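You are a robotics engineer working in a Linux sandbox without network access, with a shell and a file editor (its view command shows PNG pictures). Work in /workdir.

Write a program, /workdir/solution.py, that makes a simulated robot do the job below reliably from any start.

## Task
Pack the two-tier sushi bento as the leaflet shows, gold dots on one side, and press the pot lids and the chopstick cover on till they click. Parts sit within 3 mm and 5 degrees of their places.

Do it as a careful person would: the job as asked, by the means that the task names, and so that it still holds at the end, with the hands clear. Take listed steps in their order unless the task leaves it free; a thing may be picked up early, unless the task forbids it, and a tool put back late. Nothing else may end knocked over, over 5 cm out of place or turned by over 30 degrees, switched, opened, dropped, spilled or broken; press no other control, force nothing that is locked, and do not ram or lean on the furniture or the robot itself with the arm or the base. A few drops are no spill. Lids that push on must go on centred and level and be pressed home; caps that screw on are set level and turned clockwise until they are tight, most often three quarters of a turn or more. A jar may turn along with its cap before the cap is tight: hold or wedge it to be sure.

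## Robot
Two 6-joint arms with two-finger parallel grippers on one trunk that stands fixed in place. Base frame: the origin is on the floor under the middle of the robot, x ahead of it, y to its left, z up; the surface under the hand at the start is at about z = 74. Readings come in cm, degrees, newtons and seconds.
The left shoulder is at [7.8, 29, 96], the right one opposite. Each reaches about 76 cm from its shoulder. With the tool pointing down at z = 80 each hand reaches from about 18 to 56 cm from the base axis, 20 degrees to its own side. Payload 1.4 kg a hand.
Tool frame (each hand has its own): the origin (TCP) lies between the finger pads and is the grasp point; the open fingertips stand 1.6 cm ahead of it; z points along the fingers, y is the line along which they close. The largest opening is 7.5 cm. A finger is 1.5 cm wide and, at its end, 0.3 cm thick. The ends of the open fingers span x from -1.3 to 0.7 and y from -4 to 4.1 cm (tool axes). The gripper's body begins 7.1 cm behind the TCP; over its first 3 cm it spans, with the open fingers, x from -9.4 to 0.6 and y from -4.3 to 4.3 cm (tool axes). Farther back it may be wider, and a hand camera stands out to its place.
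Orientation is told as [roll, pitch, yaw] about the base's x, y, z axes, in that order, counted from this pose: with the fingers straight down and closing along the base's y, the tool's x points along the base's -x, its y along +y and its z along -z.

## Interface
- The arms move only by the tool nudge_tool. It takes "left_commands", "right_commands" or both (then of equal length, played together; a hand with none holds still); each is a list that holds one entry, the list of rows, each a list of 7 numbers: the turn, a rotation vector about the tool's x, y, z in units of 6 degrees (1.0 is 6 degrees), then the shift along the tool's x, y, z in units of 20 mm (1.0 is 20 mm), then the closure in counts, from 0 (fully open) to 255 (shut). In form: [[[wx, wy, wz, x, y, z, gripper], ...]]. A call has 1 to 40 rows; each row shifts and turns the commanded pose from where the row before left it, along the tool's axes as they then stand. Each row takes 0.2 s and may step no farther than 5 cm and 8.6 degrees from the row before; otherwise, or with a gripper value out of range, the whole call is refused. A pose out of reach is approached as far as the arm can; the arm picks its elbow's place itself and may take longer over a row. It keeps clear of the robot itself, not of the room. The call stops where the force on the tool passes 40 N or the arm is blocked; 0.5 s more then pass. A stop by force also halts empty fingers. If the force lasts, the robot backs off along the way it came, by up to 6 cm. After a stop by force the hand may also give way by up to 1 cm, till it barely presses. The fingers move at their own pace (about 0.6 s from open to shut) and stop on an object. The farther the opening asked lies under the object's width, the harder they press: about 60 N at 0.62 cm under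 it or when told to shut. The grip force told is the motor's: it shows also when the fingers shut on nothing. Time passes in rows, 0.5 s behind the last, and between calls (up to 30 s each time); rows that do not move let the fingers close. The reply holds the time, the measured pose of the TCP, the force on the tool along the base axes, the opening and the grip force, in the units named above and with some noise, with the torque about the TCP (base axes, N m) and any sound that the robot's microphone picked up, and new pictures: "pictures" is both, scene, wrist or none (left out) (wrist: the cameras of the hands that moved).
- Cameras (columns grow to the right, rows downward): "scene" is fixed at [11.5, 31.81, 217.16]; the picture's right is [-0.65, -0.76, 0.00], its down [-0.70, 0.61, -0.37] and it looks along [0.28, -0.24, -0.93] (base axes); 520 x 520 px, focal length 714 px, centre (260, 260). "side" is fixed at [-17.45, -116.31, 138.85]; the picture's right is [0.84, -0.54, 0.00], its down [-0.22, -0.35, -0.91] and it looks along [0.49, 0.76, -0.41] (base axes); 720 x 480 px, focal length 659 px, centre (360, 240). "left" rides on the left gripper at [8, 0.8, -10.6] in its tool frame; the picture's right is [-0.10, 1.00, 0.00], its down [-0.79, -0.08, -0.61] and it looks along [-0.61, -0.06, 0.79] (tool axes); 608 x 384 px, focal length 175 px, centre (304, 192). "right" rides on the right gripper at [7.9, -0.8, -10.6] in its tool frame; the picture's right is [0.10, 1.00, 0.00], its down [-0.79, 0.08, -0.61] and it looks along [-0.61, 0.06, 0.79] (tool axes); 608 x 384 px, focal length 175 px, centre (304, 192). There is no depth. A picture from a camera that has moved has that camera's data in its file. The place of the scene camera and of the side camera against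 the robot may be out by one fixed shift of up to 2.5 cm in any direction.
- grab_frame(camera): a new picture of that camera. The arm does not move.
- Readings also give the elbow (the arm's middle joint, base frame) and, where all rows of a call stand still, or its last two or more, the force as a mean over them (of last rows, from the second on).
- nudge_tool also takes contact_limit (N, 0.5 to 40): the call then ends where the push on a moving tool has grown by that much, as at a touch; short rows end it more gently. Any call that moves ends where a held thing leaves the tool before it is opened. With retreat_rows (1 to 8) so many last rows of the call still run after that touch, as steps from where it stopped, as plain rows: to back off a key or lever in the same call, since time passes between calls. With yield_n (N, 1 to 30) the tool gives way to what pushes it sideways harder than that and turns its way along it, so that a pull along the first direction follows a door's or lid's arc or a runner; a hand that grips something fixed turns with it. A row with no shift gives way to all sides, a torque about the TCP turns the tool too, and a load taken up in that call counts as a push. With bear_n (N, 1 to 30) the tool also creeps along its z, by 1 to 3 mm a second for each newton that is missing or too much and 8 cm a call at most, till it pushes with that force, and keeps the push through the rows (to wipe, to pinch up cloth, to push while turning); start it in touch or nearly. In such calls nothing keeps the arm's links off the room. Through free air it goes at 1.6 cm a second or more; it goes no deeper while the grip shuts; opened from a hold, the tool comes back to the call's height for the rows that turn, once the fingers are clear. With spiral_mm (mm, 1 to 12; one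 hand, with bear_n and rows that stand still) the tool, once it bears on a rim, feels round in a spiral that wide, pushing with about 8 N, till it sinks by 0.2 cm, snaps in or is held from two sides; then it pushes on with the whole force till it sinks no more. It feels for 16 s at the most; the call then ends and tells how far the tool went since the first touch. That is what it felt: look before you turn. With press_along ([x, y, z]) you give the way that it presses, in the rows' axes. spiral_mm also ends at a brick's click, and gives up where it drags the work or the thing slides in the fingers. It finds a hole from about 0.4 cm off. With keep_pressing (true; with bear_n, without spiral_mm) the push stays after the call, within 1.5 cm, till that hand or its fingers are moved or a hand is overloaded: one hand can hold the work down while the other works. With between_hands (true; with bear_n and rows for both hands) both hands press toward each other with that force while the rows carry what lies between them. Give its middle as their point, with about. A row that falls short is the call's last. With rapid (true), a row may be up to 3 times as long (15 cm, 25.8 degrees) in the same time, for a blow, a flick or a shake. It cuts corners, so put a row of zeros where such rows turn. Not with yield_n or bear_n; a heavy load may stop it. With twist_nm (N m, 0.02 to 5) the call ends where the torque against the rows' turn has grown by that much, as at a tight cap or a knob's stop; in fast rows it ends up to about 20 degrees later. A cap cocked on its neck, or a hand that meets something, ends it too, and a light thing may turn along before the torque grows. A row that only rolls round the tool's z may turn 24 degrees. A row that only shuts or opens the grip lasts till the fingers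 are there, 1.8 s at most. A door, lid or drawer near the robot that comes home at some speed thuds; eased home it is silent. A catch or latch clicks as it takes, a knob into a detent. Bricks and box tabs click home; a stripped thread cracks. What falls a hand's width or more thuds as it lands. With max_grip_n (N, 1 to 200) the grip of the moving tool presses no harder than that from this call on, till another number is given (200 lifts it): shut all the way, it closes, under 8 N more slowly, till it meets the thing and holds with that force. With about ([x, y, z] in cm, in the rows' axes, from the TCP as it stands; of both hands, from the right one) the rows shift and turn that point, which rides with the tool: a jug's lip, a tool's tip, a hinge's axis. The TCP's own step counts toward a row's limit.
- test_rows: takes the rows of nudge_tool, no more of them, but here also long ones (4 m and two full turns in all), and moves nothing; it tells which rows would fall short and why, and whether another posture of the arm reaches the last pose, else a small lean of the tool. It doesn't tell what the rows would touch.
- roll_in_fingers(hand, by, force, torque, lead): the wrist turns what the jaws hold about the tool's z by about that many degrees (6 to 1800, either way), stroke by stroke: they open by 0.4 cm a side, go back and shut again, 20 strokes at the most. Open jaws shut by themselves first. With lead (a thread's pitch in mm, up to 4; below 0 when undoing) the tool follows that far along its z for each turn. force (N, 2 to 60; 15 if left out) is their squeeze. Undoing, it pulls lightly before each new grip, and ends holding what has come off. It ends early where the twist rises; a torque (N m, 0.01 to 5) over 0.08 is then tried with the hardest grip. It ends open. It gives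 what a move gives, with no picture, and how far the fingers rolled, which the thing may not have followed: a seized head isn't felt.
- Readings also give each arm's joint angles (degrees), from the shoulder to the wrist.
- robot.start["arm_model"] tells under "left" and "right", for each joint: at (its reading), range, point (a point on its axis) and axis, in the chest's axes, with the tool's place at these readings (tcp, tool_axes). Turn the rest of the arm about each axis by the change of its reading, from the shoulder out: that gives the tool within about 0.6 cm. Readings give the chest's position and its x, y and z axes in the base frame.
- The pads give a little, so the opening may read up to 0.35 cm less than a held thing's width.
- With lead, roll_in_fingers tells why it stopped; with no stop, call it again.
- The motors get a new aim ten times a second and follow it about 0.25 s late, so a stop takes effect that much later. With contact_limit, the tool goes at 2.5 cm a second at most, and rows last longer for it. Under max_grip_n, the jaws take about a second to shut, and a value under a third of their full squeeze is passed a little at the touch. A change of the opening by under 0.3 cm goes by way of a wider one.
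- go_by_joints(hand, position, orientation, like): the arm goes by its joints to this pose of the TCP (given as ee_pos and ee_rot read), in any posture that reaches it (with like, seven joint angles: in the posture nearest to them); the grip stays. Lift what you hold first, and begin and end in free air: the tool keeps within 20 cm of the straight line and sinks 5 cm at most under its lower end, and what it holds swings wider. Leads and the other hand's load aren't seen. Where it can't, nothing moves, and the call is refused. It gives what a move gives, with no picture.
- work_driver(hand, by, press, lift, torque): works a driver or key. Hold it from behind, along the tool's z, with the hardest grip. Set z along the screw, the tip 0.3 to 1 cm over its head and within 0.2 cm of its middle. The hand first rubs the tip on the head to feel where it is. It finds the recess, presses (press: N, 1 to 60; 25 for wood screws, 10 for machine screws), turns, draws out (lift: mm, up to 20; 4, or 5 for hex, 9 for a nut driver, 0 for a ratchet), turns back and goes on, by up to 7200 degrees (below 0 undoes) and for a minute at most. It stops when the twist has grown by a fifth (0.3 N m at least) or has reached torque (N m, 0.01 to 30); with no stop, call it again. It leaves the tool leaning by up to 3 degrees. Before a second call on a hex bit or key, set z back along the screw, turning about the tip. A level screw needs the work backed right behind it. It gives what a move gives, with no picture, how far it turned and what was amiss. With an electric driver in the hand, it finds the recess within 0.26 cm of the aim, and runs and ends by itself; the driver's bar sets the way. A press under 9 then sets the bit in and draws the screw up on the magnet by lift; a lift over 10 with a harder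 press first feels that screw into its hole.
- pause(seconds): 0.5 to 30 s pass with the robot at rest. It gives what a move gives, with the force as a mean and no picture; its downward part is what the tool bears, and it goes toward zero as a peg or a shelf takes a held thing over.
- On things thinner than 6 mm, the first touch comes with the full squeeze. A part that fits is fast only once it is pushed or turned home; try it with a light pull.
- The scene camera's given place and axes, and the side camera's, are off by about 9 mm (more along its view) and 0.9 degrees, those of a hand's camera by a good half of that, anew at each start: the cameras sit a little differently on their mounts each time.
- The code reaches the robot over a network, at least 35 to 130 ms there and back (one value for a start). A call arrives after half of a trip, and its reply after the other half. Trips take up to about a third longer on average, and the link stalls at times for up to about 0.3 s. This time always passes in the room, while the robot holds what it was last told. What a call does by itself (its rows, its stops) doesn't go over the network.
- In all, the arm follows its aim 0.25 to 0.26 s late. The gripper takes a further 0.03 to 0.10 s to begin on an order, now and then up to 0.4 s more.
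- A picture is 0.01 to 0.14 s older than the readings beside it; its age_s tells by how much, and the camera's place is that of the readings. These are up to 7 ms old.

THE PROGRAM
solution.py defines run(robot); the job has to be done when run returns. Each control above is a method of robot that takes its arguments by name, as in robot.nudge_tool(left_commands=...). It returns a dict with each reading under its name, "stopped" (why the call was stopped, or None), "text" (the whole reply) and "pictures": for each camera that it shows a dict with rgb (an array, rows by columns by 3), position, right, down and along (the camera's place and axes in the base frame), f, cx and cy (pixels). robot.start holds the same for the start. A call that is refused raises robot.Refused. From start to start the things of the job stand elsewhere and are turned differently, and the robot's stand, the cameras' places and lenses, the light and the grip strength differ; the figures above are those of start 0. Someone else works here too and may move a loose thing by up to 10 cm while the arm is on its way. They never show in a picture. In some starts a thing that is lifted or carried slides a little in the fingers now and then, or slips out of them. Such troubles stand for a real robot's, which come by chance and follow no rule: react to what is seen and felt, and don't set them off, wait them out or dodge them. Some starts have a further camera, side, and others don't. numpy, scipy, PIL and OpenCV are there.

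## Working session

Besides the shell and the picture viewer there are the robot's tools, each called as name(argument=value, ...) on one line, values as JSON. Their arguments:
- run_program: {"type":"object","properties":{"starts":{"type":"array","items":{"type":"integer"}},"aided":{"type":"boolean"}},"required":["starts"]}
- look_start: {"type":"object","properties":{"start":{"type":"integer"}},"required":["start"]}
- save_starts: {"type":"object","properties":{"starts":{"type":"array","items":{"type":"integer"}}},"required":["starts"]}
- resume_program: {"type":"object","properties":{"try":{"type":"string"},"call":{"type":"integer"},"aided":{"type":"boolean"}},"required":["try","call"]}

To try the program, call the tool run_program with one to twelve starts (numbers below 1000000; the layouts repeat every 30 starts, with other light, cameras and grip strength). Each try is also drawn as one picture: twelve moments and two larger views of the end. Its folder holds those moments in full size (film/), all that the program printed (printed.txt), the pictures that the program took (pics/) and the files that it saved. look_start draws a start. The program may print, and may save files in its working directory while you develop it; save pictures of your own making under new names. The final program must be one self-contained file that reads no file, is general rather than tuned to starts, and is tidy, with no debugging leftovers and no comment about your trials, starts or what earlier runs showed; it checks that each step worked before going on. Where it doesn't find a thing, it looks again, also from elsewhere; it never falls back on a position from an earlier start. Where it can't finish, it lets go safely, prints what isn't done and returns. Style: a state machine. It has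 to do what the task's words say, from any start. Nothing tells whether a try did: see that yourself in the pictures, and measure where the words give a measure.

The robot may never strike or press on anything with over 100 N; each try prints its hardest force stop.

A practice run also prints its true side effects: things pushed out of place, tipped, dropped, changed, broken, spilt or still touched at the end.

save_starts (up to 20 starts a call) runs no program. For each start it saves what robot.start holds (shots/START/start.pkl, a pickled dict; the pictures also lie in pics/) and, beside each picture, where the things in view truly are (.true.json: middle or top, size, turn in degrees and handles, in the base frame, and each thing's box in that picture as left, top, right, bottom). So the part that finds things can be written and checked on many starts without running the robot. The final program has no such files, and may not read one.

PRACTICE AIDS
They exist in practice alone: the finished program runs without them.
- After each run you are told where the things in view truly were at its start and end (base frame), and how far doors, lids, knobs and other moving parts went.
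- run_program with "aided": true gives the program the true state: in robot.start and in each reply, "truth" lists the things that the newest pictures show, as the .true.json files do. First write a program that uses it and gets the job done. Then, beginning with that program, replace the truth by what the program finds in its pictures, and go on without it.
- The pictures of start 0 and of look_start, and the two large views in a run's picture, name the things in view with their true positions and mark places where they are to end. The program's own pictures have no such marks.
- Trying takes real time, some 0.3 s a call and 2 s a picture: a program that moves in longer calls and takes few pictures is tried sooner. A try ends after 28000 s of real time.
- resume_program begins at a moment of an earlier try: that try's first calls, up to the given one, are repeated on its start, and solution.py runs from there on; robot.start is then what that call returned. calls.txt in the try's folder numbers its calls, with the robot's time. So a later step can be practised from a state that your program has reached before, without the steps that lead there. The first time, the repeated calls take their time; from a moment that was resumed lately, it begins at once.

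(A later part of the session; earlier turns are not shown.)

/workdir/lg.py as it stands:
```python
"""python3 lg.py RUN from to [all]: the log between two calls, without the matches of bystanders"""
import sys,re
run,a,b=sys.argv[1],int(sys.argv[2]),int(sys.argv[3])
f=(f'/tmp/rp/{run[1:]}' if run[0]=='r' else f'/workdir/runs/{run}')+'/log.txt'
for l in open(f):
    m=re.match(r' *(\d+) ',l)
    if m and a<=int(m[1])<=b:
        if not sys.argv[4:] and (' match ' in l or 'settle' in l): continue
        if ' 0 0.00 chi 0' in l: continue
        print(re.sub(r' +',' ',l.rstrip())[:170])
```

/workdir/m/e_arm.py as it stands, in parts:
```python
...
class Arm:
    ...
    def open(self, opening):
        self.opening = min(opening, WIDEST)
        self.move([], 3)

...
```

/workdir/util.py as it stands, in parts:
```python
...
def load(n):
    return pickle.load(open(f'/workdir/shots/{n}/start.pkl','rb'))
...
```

```bash
cd /workdir && python3 lg.py 022_start23 275 345 all | grep -v "settle\|swing\|route\|ends\|chopst\|roll\|ball\|divider\|match" | cut -c1-140 | head -60
```

```text
 277 snap 58 ['carrot maki'] [True]
 277 TRUTH carrot maki [-0.22 0.2 0.01] yaw 0.0 lean 0.4/0
 280 descend 4.72 aside 0.06 lead 0.43 [-0.6, 0.0, 0.7]
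 281 descend 4.06 aside 0.06 lead 0.39 [0.6, 0.2, 1.3]
 282 descend 3.49 aside 0.04 lead 0.41 [-0.9, 0.0, 0.5]
 283 descend 2.82 aside 0.08 lead 0.34 [1.8, 0.7, 1.0]
 284 snap 59 ['carrot maki'] [True]
 284 TRUTH carrot maki [-0.22 0.18 0.01] yaw 0.0 lean 0.4/0
 285 descend 2.28 aside 0.08 lead 0.43 [0.1, -1.3, -0.1]
 286 descend 1.77 aside 0.12 lead 0.50 [0.2, -0.2, -0.3]
 287 descend 1.11 aside 0.13 lead 0.43 [-0.8, -0.3, 0.2]
 288 descend 0.24 aside 0.21 lead 0.17 [0.2, 0.3, -0.5]
 289 descend 0.15 aside 0.14 lead 0.32 [0.3, 0.0, 0.8]
 290 descend 0.08 aside 0.11 lead 0.40 [-0.4, 0.6, 0.1]
 290 STATE GRASP 20 carrot maki real 372
 291 snap 60 ['carrot maki'] [True]
 291 TRUTH carrot maki [-0.19 0.19 -0. ] yaw 0.0 lean 0.4/0
 299 width 3.49 3.6 9.4 [-0.23 -0.04 -0.02 -0.01 -0.04 0. ]
 301 snap 61 ['carrot maki'] [True]
 301 TRUTH carrot maki [-0.27 0.2 0.02] yaw -0.0 lean 0.5/0
 301 in hand [ 0.19 0.02 -0. -0.26 -0.23 -0.01]
 301 STATE CARRY 20 carrot maki real 381
 303 STATE SET_DOWN 20 carrot maki real 386
 304 snap 62 ['carrot maki'] [True]
 304 TRUTH carrot maki [-0.33 0.12 0.16] yaw -0.0 lean 2.1/0
 304 align 0.35: 0.04 3.86 2.1
 305 descend 2.95 aside 0.43 lead -0.06 [-0.7, -0.2, -0.3]
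 306 descend 2.41 aside 0.08 lead 0.03 [-0.5, -0.8, 0.4]
 307 descend 2.05 aside 0.36 lead 0.25 [-0.1, -1.1, 0.9]
 308 descend 1.65 aside 0.38 lead 0.44 [-1.0, -1.7, 2.7]
 309 descend 1.61 aside 0.51 lead 0.98 [-0.5, -0.9, 3.1]
 311 snap 63 ['carrot maki'] [True]
 311 TRUTH carrot maki [-0.33 0.16 0.07] yaw 0.0 lean 1.0/3
 311 seated? [ 0.46 -0.05 1.77 -0.11 -0.95 -0. ]
 311 TROUBLE the carrot maki meets something on its way down
 311 STATE RECOVER 20 carrot maki real 394
 315 STATE CARRY 20 carrot maki real 404
 317 STATE SET_DOWN 20 carrot maki real 412
 318 snap 64 ['carrot maki'] [True]
 318 TRUTH carrot maki [-0.26 0.18 0.12] yaw 0.0 lean 0.1/4
 318 align 0.35: 0.23 3.72 0.1
 319 descend 3.02 aside 0.14 lead 0.09 [0.1, -0.3, 0.6]
 320 descend 2.49 aside 0.25 lead 0.15 [1.6, -0.8, 0.1]
 321 descend 1.81 aside 0.08 lead 0.08 [0.5, -0.4, 0.4]
 322 descend 1.70 aside 0.42 lead 0.55 [-0.7, 0.3, 0.6]
 323 descend 1.67 aside 0.56 lead 1.09 [-0.2, -0.2, 4.0]
 325 snap 65 ['carrot maki'] [True]
 325 TRUTH carrot maki [-0.24 0.14 0.03] yaw 0.0 lean 1.0/3
 325 seated? [ 0.5 -0.15 1.73 -0.21 -1. -0. ]
 325 TROUBLE the carrot maki meets something on its way down
 325 STATE RECOVER 20 carrot maki real 420
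 329 STATE CARRY 20 carrot maki real 430
 331 STATE SET_DOWN 20 carrot maki real 438
 332 snap 66 ['carrot maki'] [True]
 332 TRUTH carrot maki [-0.35 0.15 0.08] yaw 0.0 lean 0.1/4
 332 align 0.35: 0.08 3.68 0.1
 333 descend 3.11 aside 0.08 lead 0.15 [-0.8, -0.6, -0.4]
 334 descend 2.56 aside 0.07 lead 0.21 [-0.1, -0.7, -0.3]
 335 descend 1.90 aside 0.02 lead 0.15 [-0.4, 0.6, 0.3]
 336 descend 1.71 aside 0.23 lead 0.55 [-0.5, -1.0, 2.2]
```

```bash
cd /workdir && python3 - <<'EOF'
import cv2,numpy as np,glob
from util import grid
def sc(run,k=-1): 
    f=sorted(glob.glob(f'runs/{run}/pics/*_scene.png'),key=lambda f:int(f.split('/')[-1].split('_')[0]))[k]; return cv2.resize(cv2.imread(f),None,fx=1.5,fy=1.5)[:768,:768]
a=[cv2.imread(f'runs/022_start19/s{n}.jpg') for n in (217,218)]+[cv2.imread('runs/022_start23/s063.jpg')]
r1=np.hstack([a[0],sc('022_start19')]); r2=np.hstack([a[1],np.zeros((768,768,3),np.uint8)]); r3=np.hstack([a[2],sc('022_start23',3)])
cv2.imwrite('v/a.png',cv2.resize(np.vstack([r1,r2,r3]),None,fx=.65,fy=.65,interpolation=cv2.INTER_AREA))
EOF
```

```text
(no output)
```

View /workdir/v/a.png

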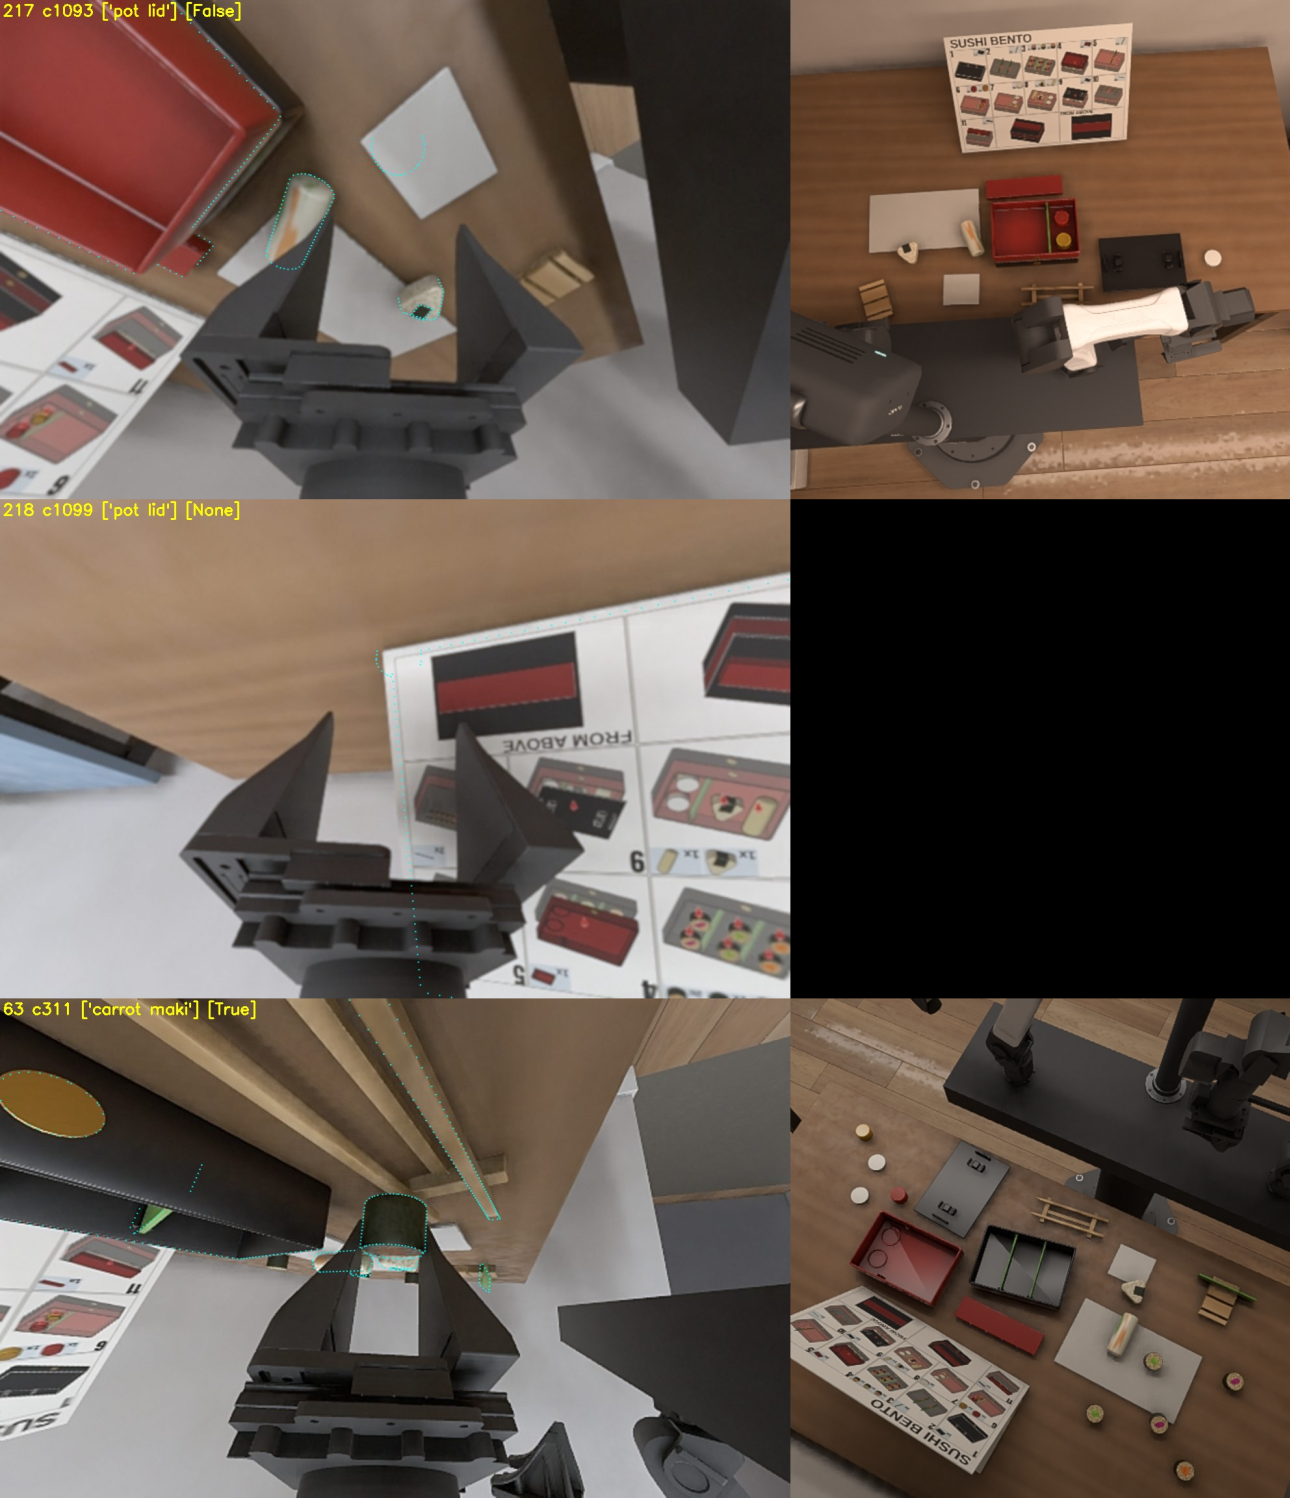

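```bash
cd /workdir && python3 - <<'EOF'
import json,glob,numpy as np
for n in range(30):
    f=glob.glob(f'shots/{n}/**/*scene.true.json',recursive=True)[0]; T=json.load(open(f)); T=T['things'] if isinstance(T,dict) else T
    for t in T:
        c=np.array(t['centre']); d=[np.hypot(c[0]-6,c[1]-s) for s in (30,-30)]
        if min(d)>67.5: print(n,t['name'],c,'L%.1f R%.1f'%tuple(d),t['yaw'],t['tilt'])
EOF
grep -h "found pot lid" runs/02[012]*/log.txt | awk '{print $5,$6}' | tr -d '[' | awk '{printf "%s ", $1}'; echo; python3 lg.py 022_start0 444 452 all | grep -v "settle\|swing\|route\|ends" | cut -c1-140 | head -20;  python3 lg.py 022_start21 874 882 all | grep -v "settle\|swing\|route\|ends" | cut -c1-140 | tail -22
```

```text
0 avocado maki [68.9  4.6 75.8] L67.8 R71.8 -159.0 17
1 carrot maki [77.8  9.6 75.3] L74.6 R82.0 16.0 0
1 cabbage maki [73.2 15.5 75.3] L68.7 R81.2 90.0 0
2 avocado maki [74.1 17.7 75.3] L69.2 R83.1 60.0 0
2 cabbage maki [69.6 -1.1 75.3] L70.8 R69.9 -3.0 0
2 chilli sauce pot [ 60.7 -69.8  75.1] L113.8 R67.6 101.0 0
9 rice paper roll [73.8 -1.5 75.5] L74.8 R73.5 32.0 0
13 cabbage maki [76.   5.4 75.3] L74.2 R78.4 22.0 0
13 chilli sauce pot [ 68.2 -68.5  75.1] L116.5 R73.2 161.0 0
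14 carrot maki [68.3 -0.1 75.3] L69.2 R69.1 -74.0 0
15 carrot maki [70.1  2.4 75.3] L69.8 R71.8 15.0 0
15 cabbage maki [76.1  9.1 75.3] L73.1 R80.3 -148.0 0
16 cabbage maki [76.3 19.7 75.3] L71.1 R86.1 -64.0 0
17 red bento tier [ 65.7 -62.1  76.4] L109.8 R67.8 95.0 0
17 carrot maki [72.3  3.4 75.3] L71.4 R74.2 -16.0 0
18 avocado maki [74.6 22.1 75.3] L69.1 R86.1 50.0 0
18 rice paper roll [77.1 13.1 75.5] L73.1 R83.1 -173.0 0
21 carrot maki [71.4  6.9 75.3] L69.4 R75.1 -83.0 0
21 chilli sauce pot [ 66.3 -70.1  75.1] L116.9 R72.4 -157.0 0
26 carrot maki [69.3 -3.6 75.3] L71.7 R68.6 -167.0 0
0.78 0.66 0.94 0.94 0.79 0.54 0.96 0.95 0.95 0.95 0.49 0.48 0.96 0.95 0.78 0.72 0.96 0.95 0.95 0.95 0.95 0.94 0.8 0.74 0.95 0.6 0.51 0.51 0.5 0.5 0.94 0.93 0.9 0.84 0.95 0.95 
 444 match black tier 118 0.95 chi 1 blur 2.4 [ 0.14 0.07 0.03 0.03 0.05 -0.07]
 444 match avocado maki 66 0.78 chi 1 blur 1.7 [ 0.09 -0.06 -0.06 -0.27 -0.46 0.34]
 444 match red tier 54 0.87 chi 1 blur 0.6 [-0.02 0.05 0.04 0.05 -0.05 0.1 ]
 444 match chopstick cover 49 1.00 chi 0 blur 0.4 [-0.02 0.01 -0.01 0.02 0.04 0.01]
 444 match divider 78 1.00 chi 5 blur 0.4 [-0.02 0.05 0.02 -0.07 0. -0.02]
 444 match divider 74 0.84 chi 9 blur 0.6 [-0.03 0.06 0.05 0.04 0.06 -0.05]
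 444 match carrot maki 54 0.80 chi 2 blur 0.5 [ 0.01 -0.03 -0.03 0.12 -0.02 -0.18]
 444 match chopstick 4 1.00 chi 2 blur 1.5 [ 0.18 0.04 -0.02 -0.04 -0. -0.05]
 444 snap 87 ['black tier', 'avocado maki'] [True, True]
 444 TRUTH black tier [ 0.1 -0.09 -0. ] yaw 0.0 lean 0.1/0 rel [-0.08 -0.07 0.03]
 444 TRUTH avocado maki [ 0.18 -0.03 -0.04] yaw -0.0 lean 0.5/0
 444 CHECK avocado maki [ 0.03 -0.1 -0.03 -0.13 -0.55 -0. ]
 444 flat [-0. 0.07] 0.07 0.1
 444 TRUTH avocado maki [ 0.16 -0.04 -0.01] yaw -0.0 lean 0.1/0 rel [ 0.06 0.05 -0.01]
 444 TRUTH black tier [ 0.1 -0.09 -0. ] yaw 0.0 lean 0.1/0
 444 STATE CHOOSE 20 avocado maki real 554
 444 STATE LOCATE 20 avocado maki real 554
 447 match avocado maki 61 0.96 chi 6 blur 10.0 [-0.79 -0.54 0.29 -0.78 15.84 -3.1 ]
 447 match black tier 20 0.95 chi 1 blur 2.1 [ 0.02 -0.02 0.02 0.11 0.01 -0.23]
 447 match chopstick cover 58 1.00 chi 0 blur 0.8 [-0.03 0.01 -0.02 0.03 0.02 0. ]
 874 match chopstick 26 0.34 chi 3 blur 3.4 [-0.76 0.12 -0.08 -0.16 1.11 1.39]
 874 snap 178 ['red tier', 'divider'] [True, True]
 874 TRUTH red tier [ 0.25 -0.11 -0.01] yaw 0.4 lean 0.3/0 rel [ 0.01 -0.07 -0.23]
 874 TRUTH divider [ 0.23 -0.04 0.22] yaw 0.7 lean 0.6/0
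 874 CHECK divider [ 0.01 0.11 0.19 0.2 -0.62 0.33]
 874 flat [0. 0.12] 0.12 0.4
 874 TRUTH divider [ 0.24 -0.03 0.04] yaw 0.7 lean 0.3/0 rel [-0.01 0.08 0.05]
 874 TRUTH red tier [ 0.25 -0.11 -0.01] yaw 0.4 lean 0.3/0
 874 STATE CHOOSE 20 divider real 987
 874 STATE LOCATE 20 chilli pot real 987
 876 match chilli pot 45 0.95 chi 0 blur 7.8 [ 0.4 -0.33 0.01 0.02 -0.05 -0.83]
 876 match pot lid 33 0.97 chi 1 blur 11.8 [-0.21 0.11 0.12 -0.05 -0.09 0.42]
 876 snap 179 ['chilli pot'] [True]
 876 TRUTH chilli pot [ 0.79 -0.32 -0. ] yaw 0.0 lean 0.0/0
 876 STATE PLAN 20 chilli pot real 991
 879 TROUBLE the chilli pot is out of reach
 879 STATE RECOVER 20 chilli pot real 996
 880 match black tier 6 0.57 chi 0 blur 1.6 [ 0.01 0.03 -0.05 -0.04 -0.02 -0.02]
 880 match lid 45 1.00 chi 0 blur 1.5 [-0.01 -0.01 -0.02 0.01 0.03 -0.02]
 880 match chopstick cover 66 0.71 chi 0 blur 1.5 [ 0. -0.01 0.02 -0.03 -0.01 -0. ]
 880 STATE CHOOSE 20 chilli pot real 997
 880 STATE LOCATE 20 chilli pot real 997
```

```bash
cd /workdir && grep -h "found\|TROUBLE" runs/022_start19/log.txt | cut -c1-80 | head -32; grep -H "found pot lid" runs/02[012]*/log.txt | grep -v "\[ *0.9" | cut -c6-100; python3 - <<'EOF'
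import cv2,numpy as np,glob
fs=sorted(glob.glob('runs/022_start19/pics/*_scene.png'),key=lambda f:int(f.split('/')[-1].split('_')[0]))
cv2.imwrite('v/a.png',cv2.resize(np.hstack([cv2.imread(f) for f in fs[:2]]),None,fx=1.3,fy=1.3))
EOF
```

```text
   3 found leaflet [  0.79  70.89 -27.06 -87.5 ]
   3 found black tier [  0.88  38.82 -23.13  90.  ]
  20 found lid [  0.65  29.82 -49.23  93.  ]
  20 found red tier [  0.73  49.2  -51.    75.  ]
  20 found chopstick cover [  0.83  50.75 -21.55  90.  ]
  20 found divider [  0.86  21.26  13.88 108.  ]
  20 found divider [  0.85  24.34  14.54 105.  ]
  20 found divider [  0.84  27.2   15.86 108.  ]
  20 found carrot maki [ 0.39 43.69 12.33  0.  ]
  20 found carrot maki [ 0.33 61.29 11.23  0.  ]
  20 found avocado maki [ 0.53 26.31 -4.39  0.  ]
  20 found avocado maki [ 0.37 35.77 22.23  0.  ]
  20 found cabbage maki [ 0.33 60.63  0.89  0.  ]
  20 found cabbage maki [ 0.3  43.69 22.01  0.  ]
  20 found chilli pot [  0.83  47.12 -69.6    0.  ]
  20 found peanut pot [  0.78  23.36 -72.68   0.  ]
  20 found pot lid [  0.95  30.16 -66.54   0.  ]
  20 found pot lid [ 0.6  27.3  -8.24  0.  ]
  20 found rice paper roll [  0.6   37.77  -8.55 112.69]
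  20 found rice ball [  0.54  34.7    6.42 122.75]
  20 found chopstick [  0.57  24.37 -27.89  90.  ]
  20 found chopstick [  0.46  22.39 -27.23  87.  ]
 445 TROUBLE the avocado maki is not where it was
 447 found avocado maki [ 0.28 41.49 28.17  0.  ]
1093 TROUBLE the pot lid is not where it was
1096 found pot lid [  0.51  64.04 -47.84   0.  ]
1111 TROUBLE the pot lid is not where it was
1114 found pot lid [  0.51  64.04 -47.84   0.  ]
1125 TROUBLE the pot lid is not where it was
1128 found pot lid [ 0.5  27.52 -8.68  0.  ]
1131 TROUBLE the pot lid is not where it was
1134 found pot lid [ 0.5  49.52 -9.12  0.  ]
020_start12/log.txt:  20 found pot lid [  0.78  32.5  -60.68   0.  ]
020_start12/log.txt:  20 found pot lid [  0.66  62.2  -58.48   0.  ]
020_start27/log.txt:  20 found pot lid [  0.79  32.06 -59.36   0.  ]
020_start27/log.txt:  20 found pot lid [  0.54  25.24 -58.92   0.  ]
021_start22/log.txt:  20 found pot lid [  0.49  44.24 -53.34   0.  ]
021_start22/log.txt:  20 found pot lid [  0.48  58.54 -49.38   0.  ]
021_start5/log.txt:  20 found pot lid [  0.78  36.98 -71.6    0.  ]
021_start5/log.txt:  20 found pot lid [  0.72  43.8  -73.58   0.  ]
022_start14/log.txt:  20 found pot lid [  0.8   48.2  -70.94   0.  ]
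022_start14/log.txt:  20 found pot lid [  0.74  58.76 -69.18   0.  ]
022_start19/log.txt:  20 found pot lid [ 0.6  27.3  -8.24  0.  ]
022_start19/log.txt:1096 found pot lid [  0.51  64.04 -47.84   0.  ]
022_start19/log.txt:1114 found pot lid [  0.51  64.04 -47.84   0.  ]
022_start19/log.txt:1128 found pot lid [ 0.5  27.52 -8.68  0.  ]
022_start19/log.txt:1134 found pot lid [ 0.5  49.52 -9.12  0.  ]
022_start23/log.txt:  20 found pot lid [  0.84  44.24 -52.24   0.  ]
```

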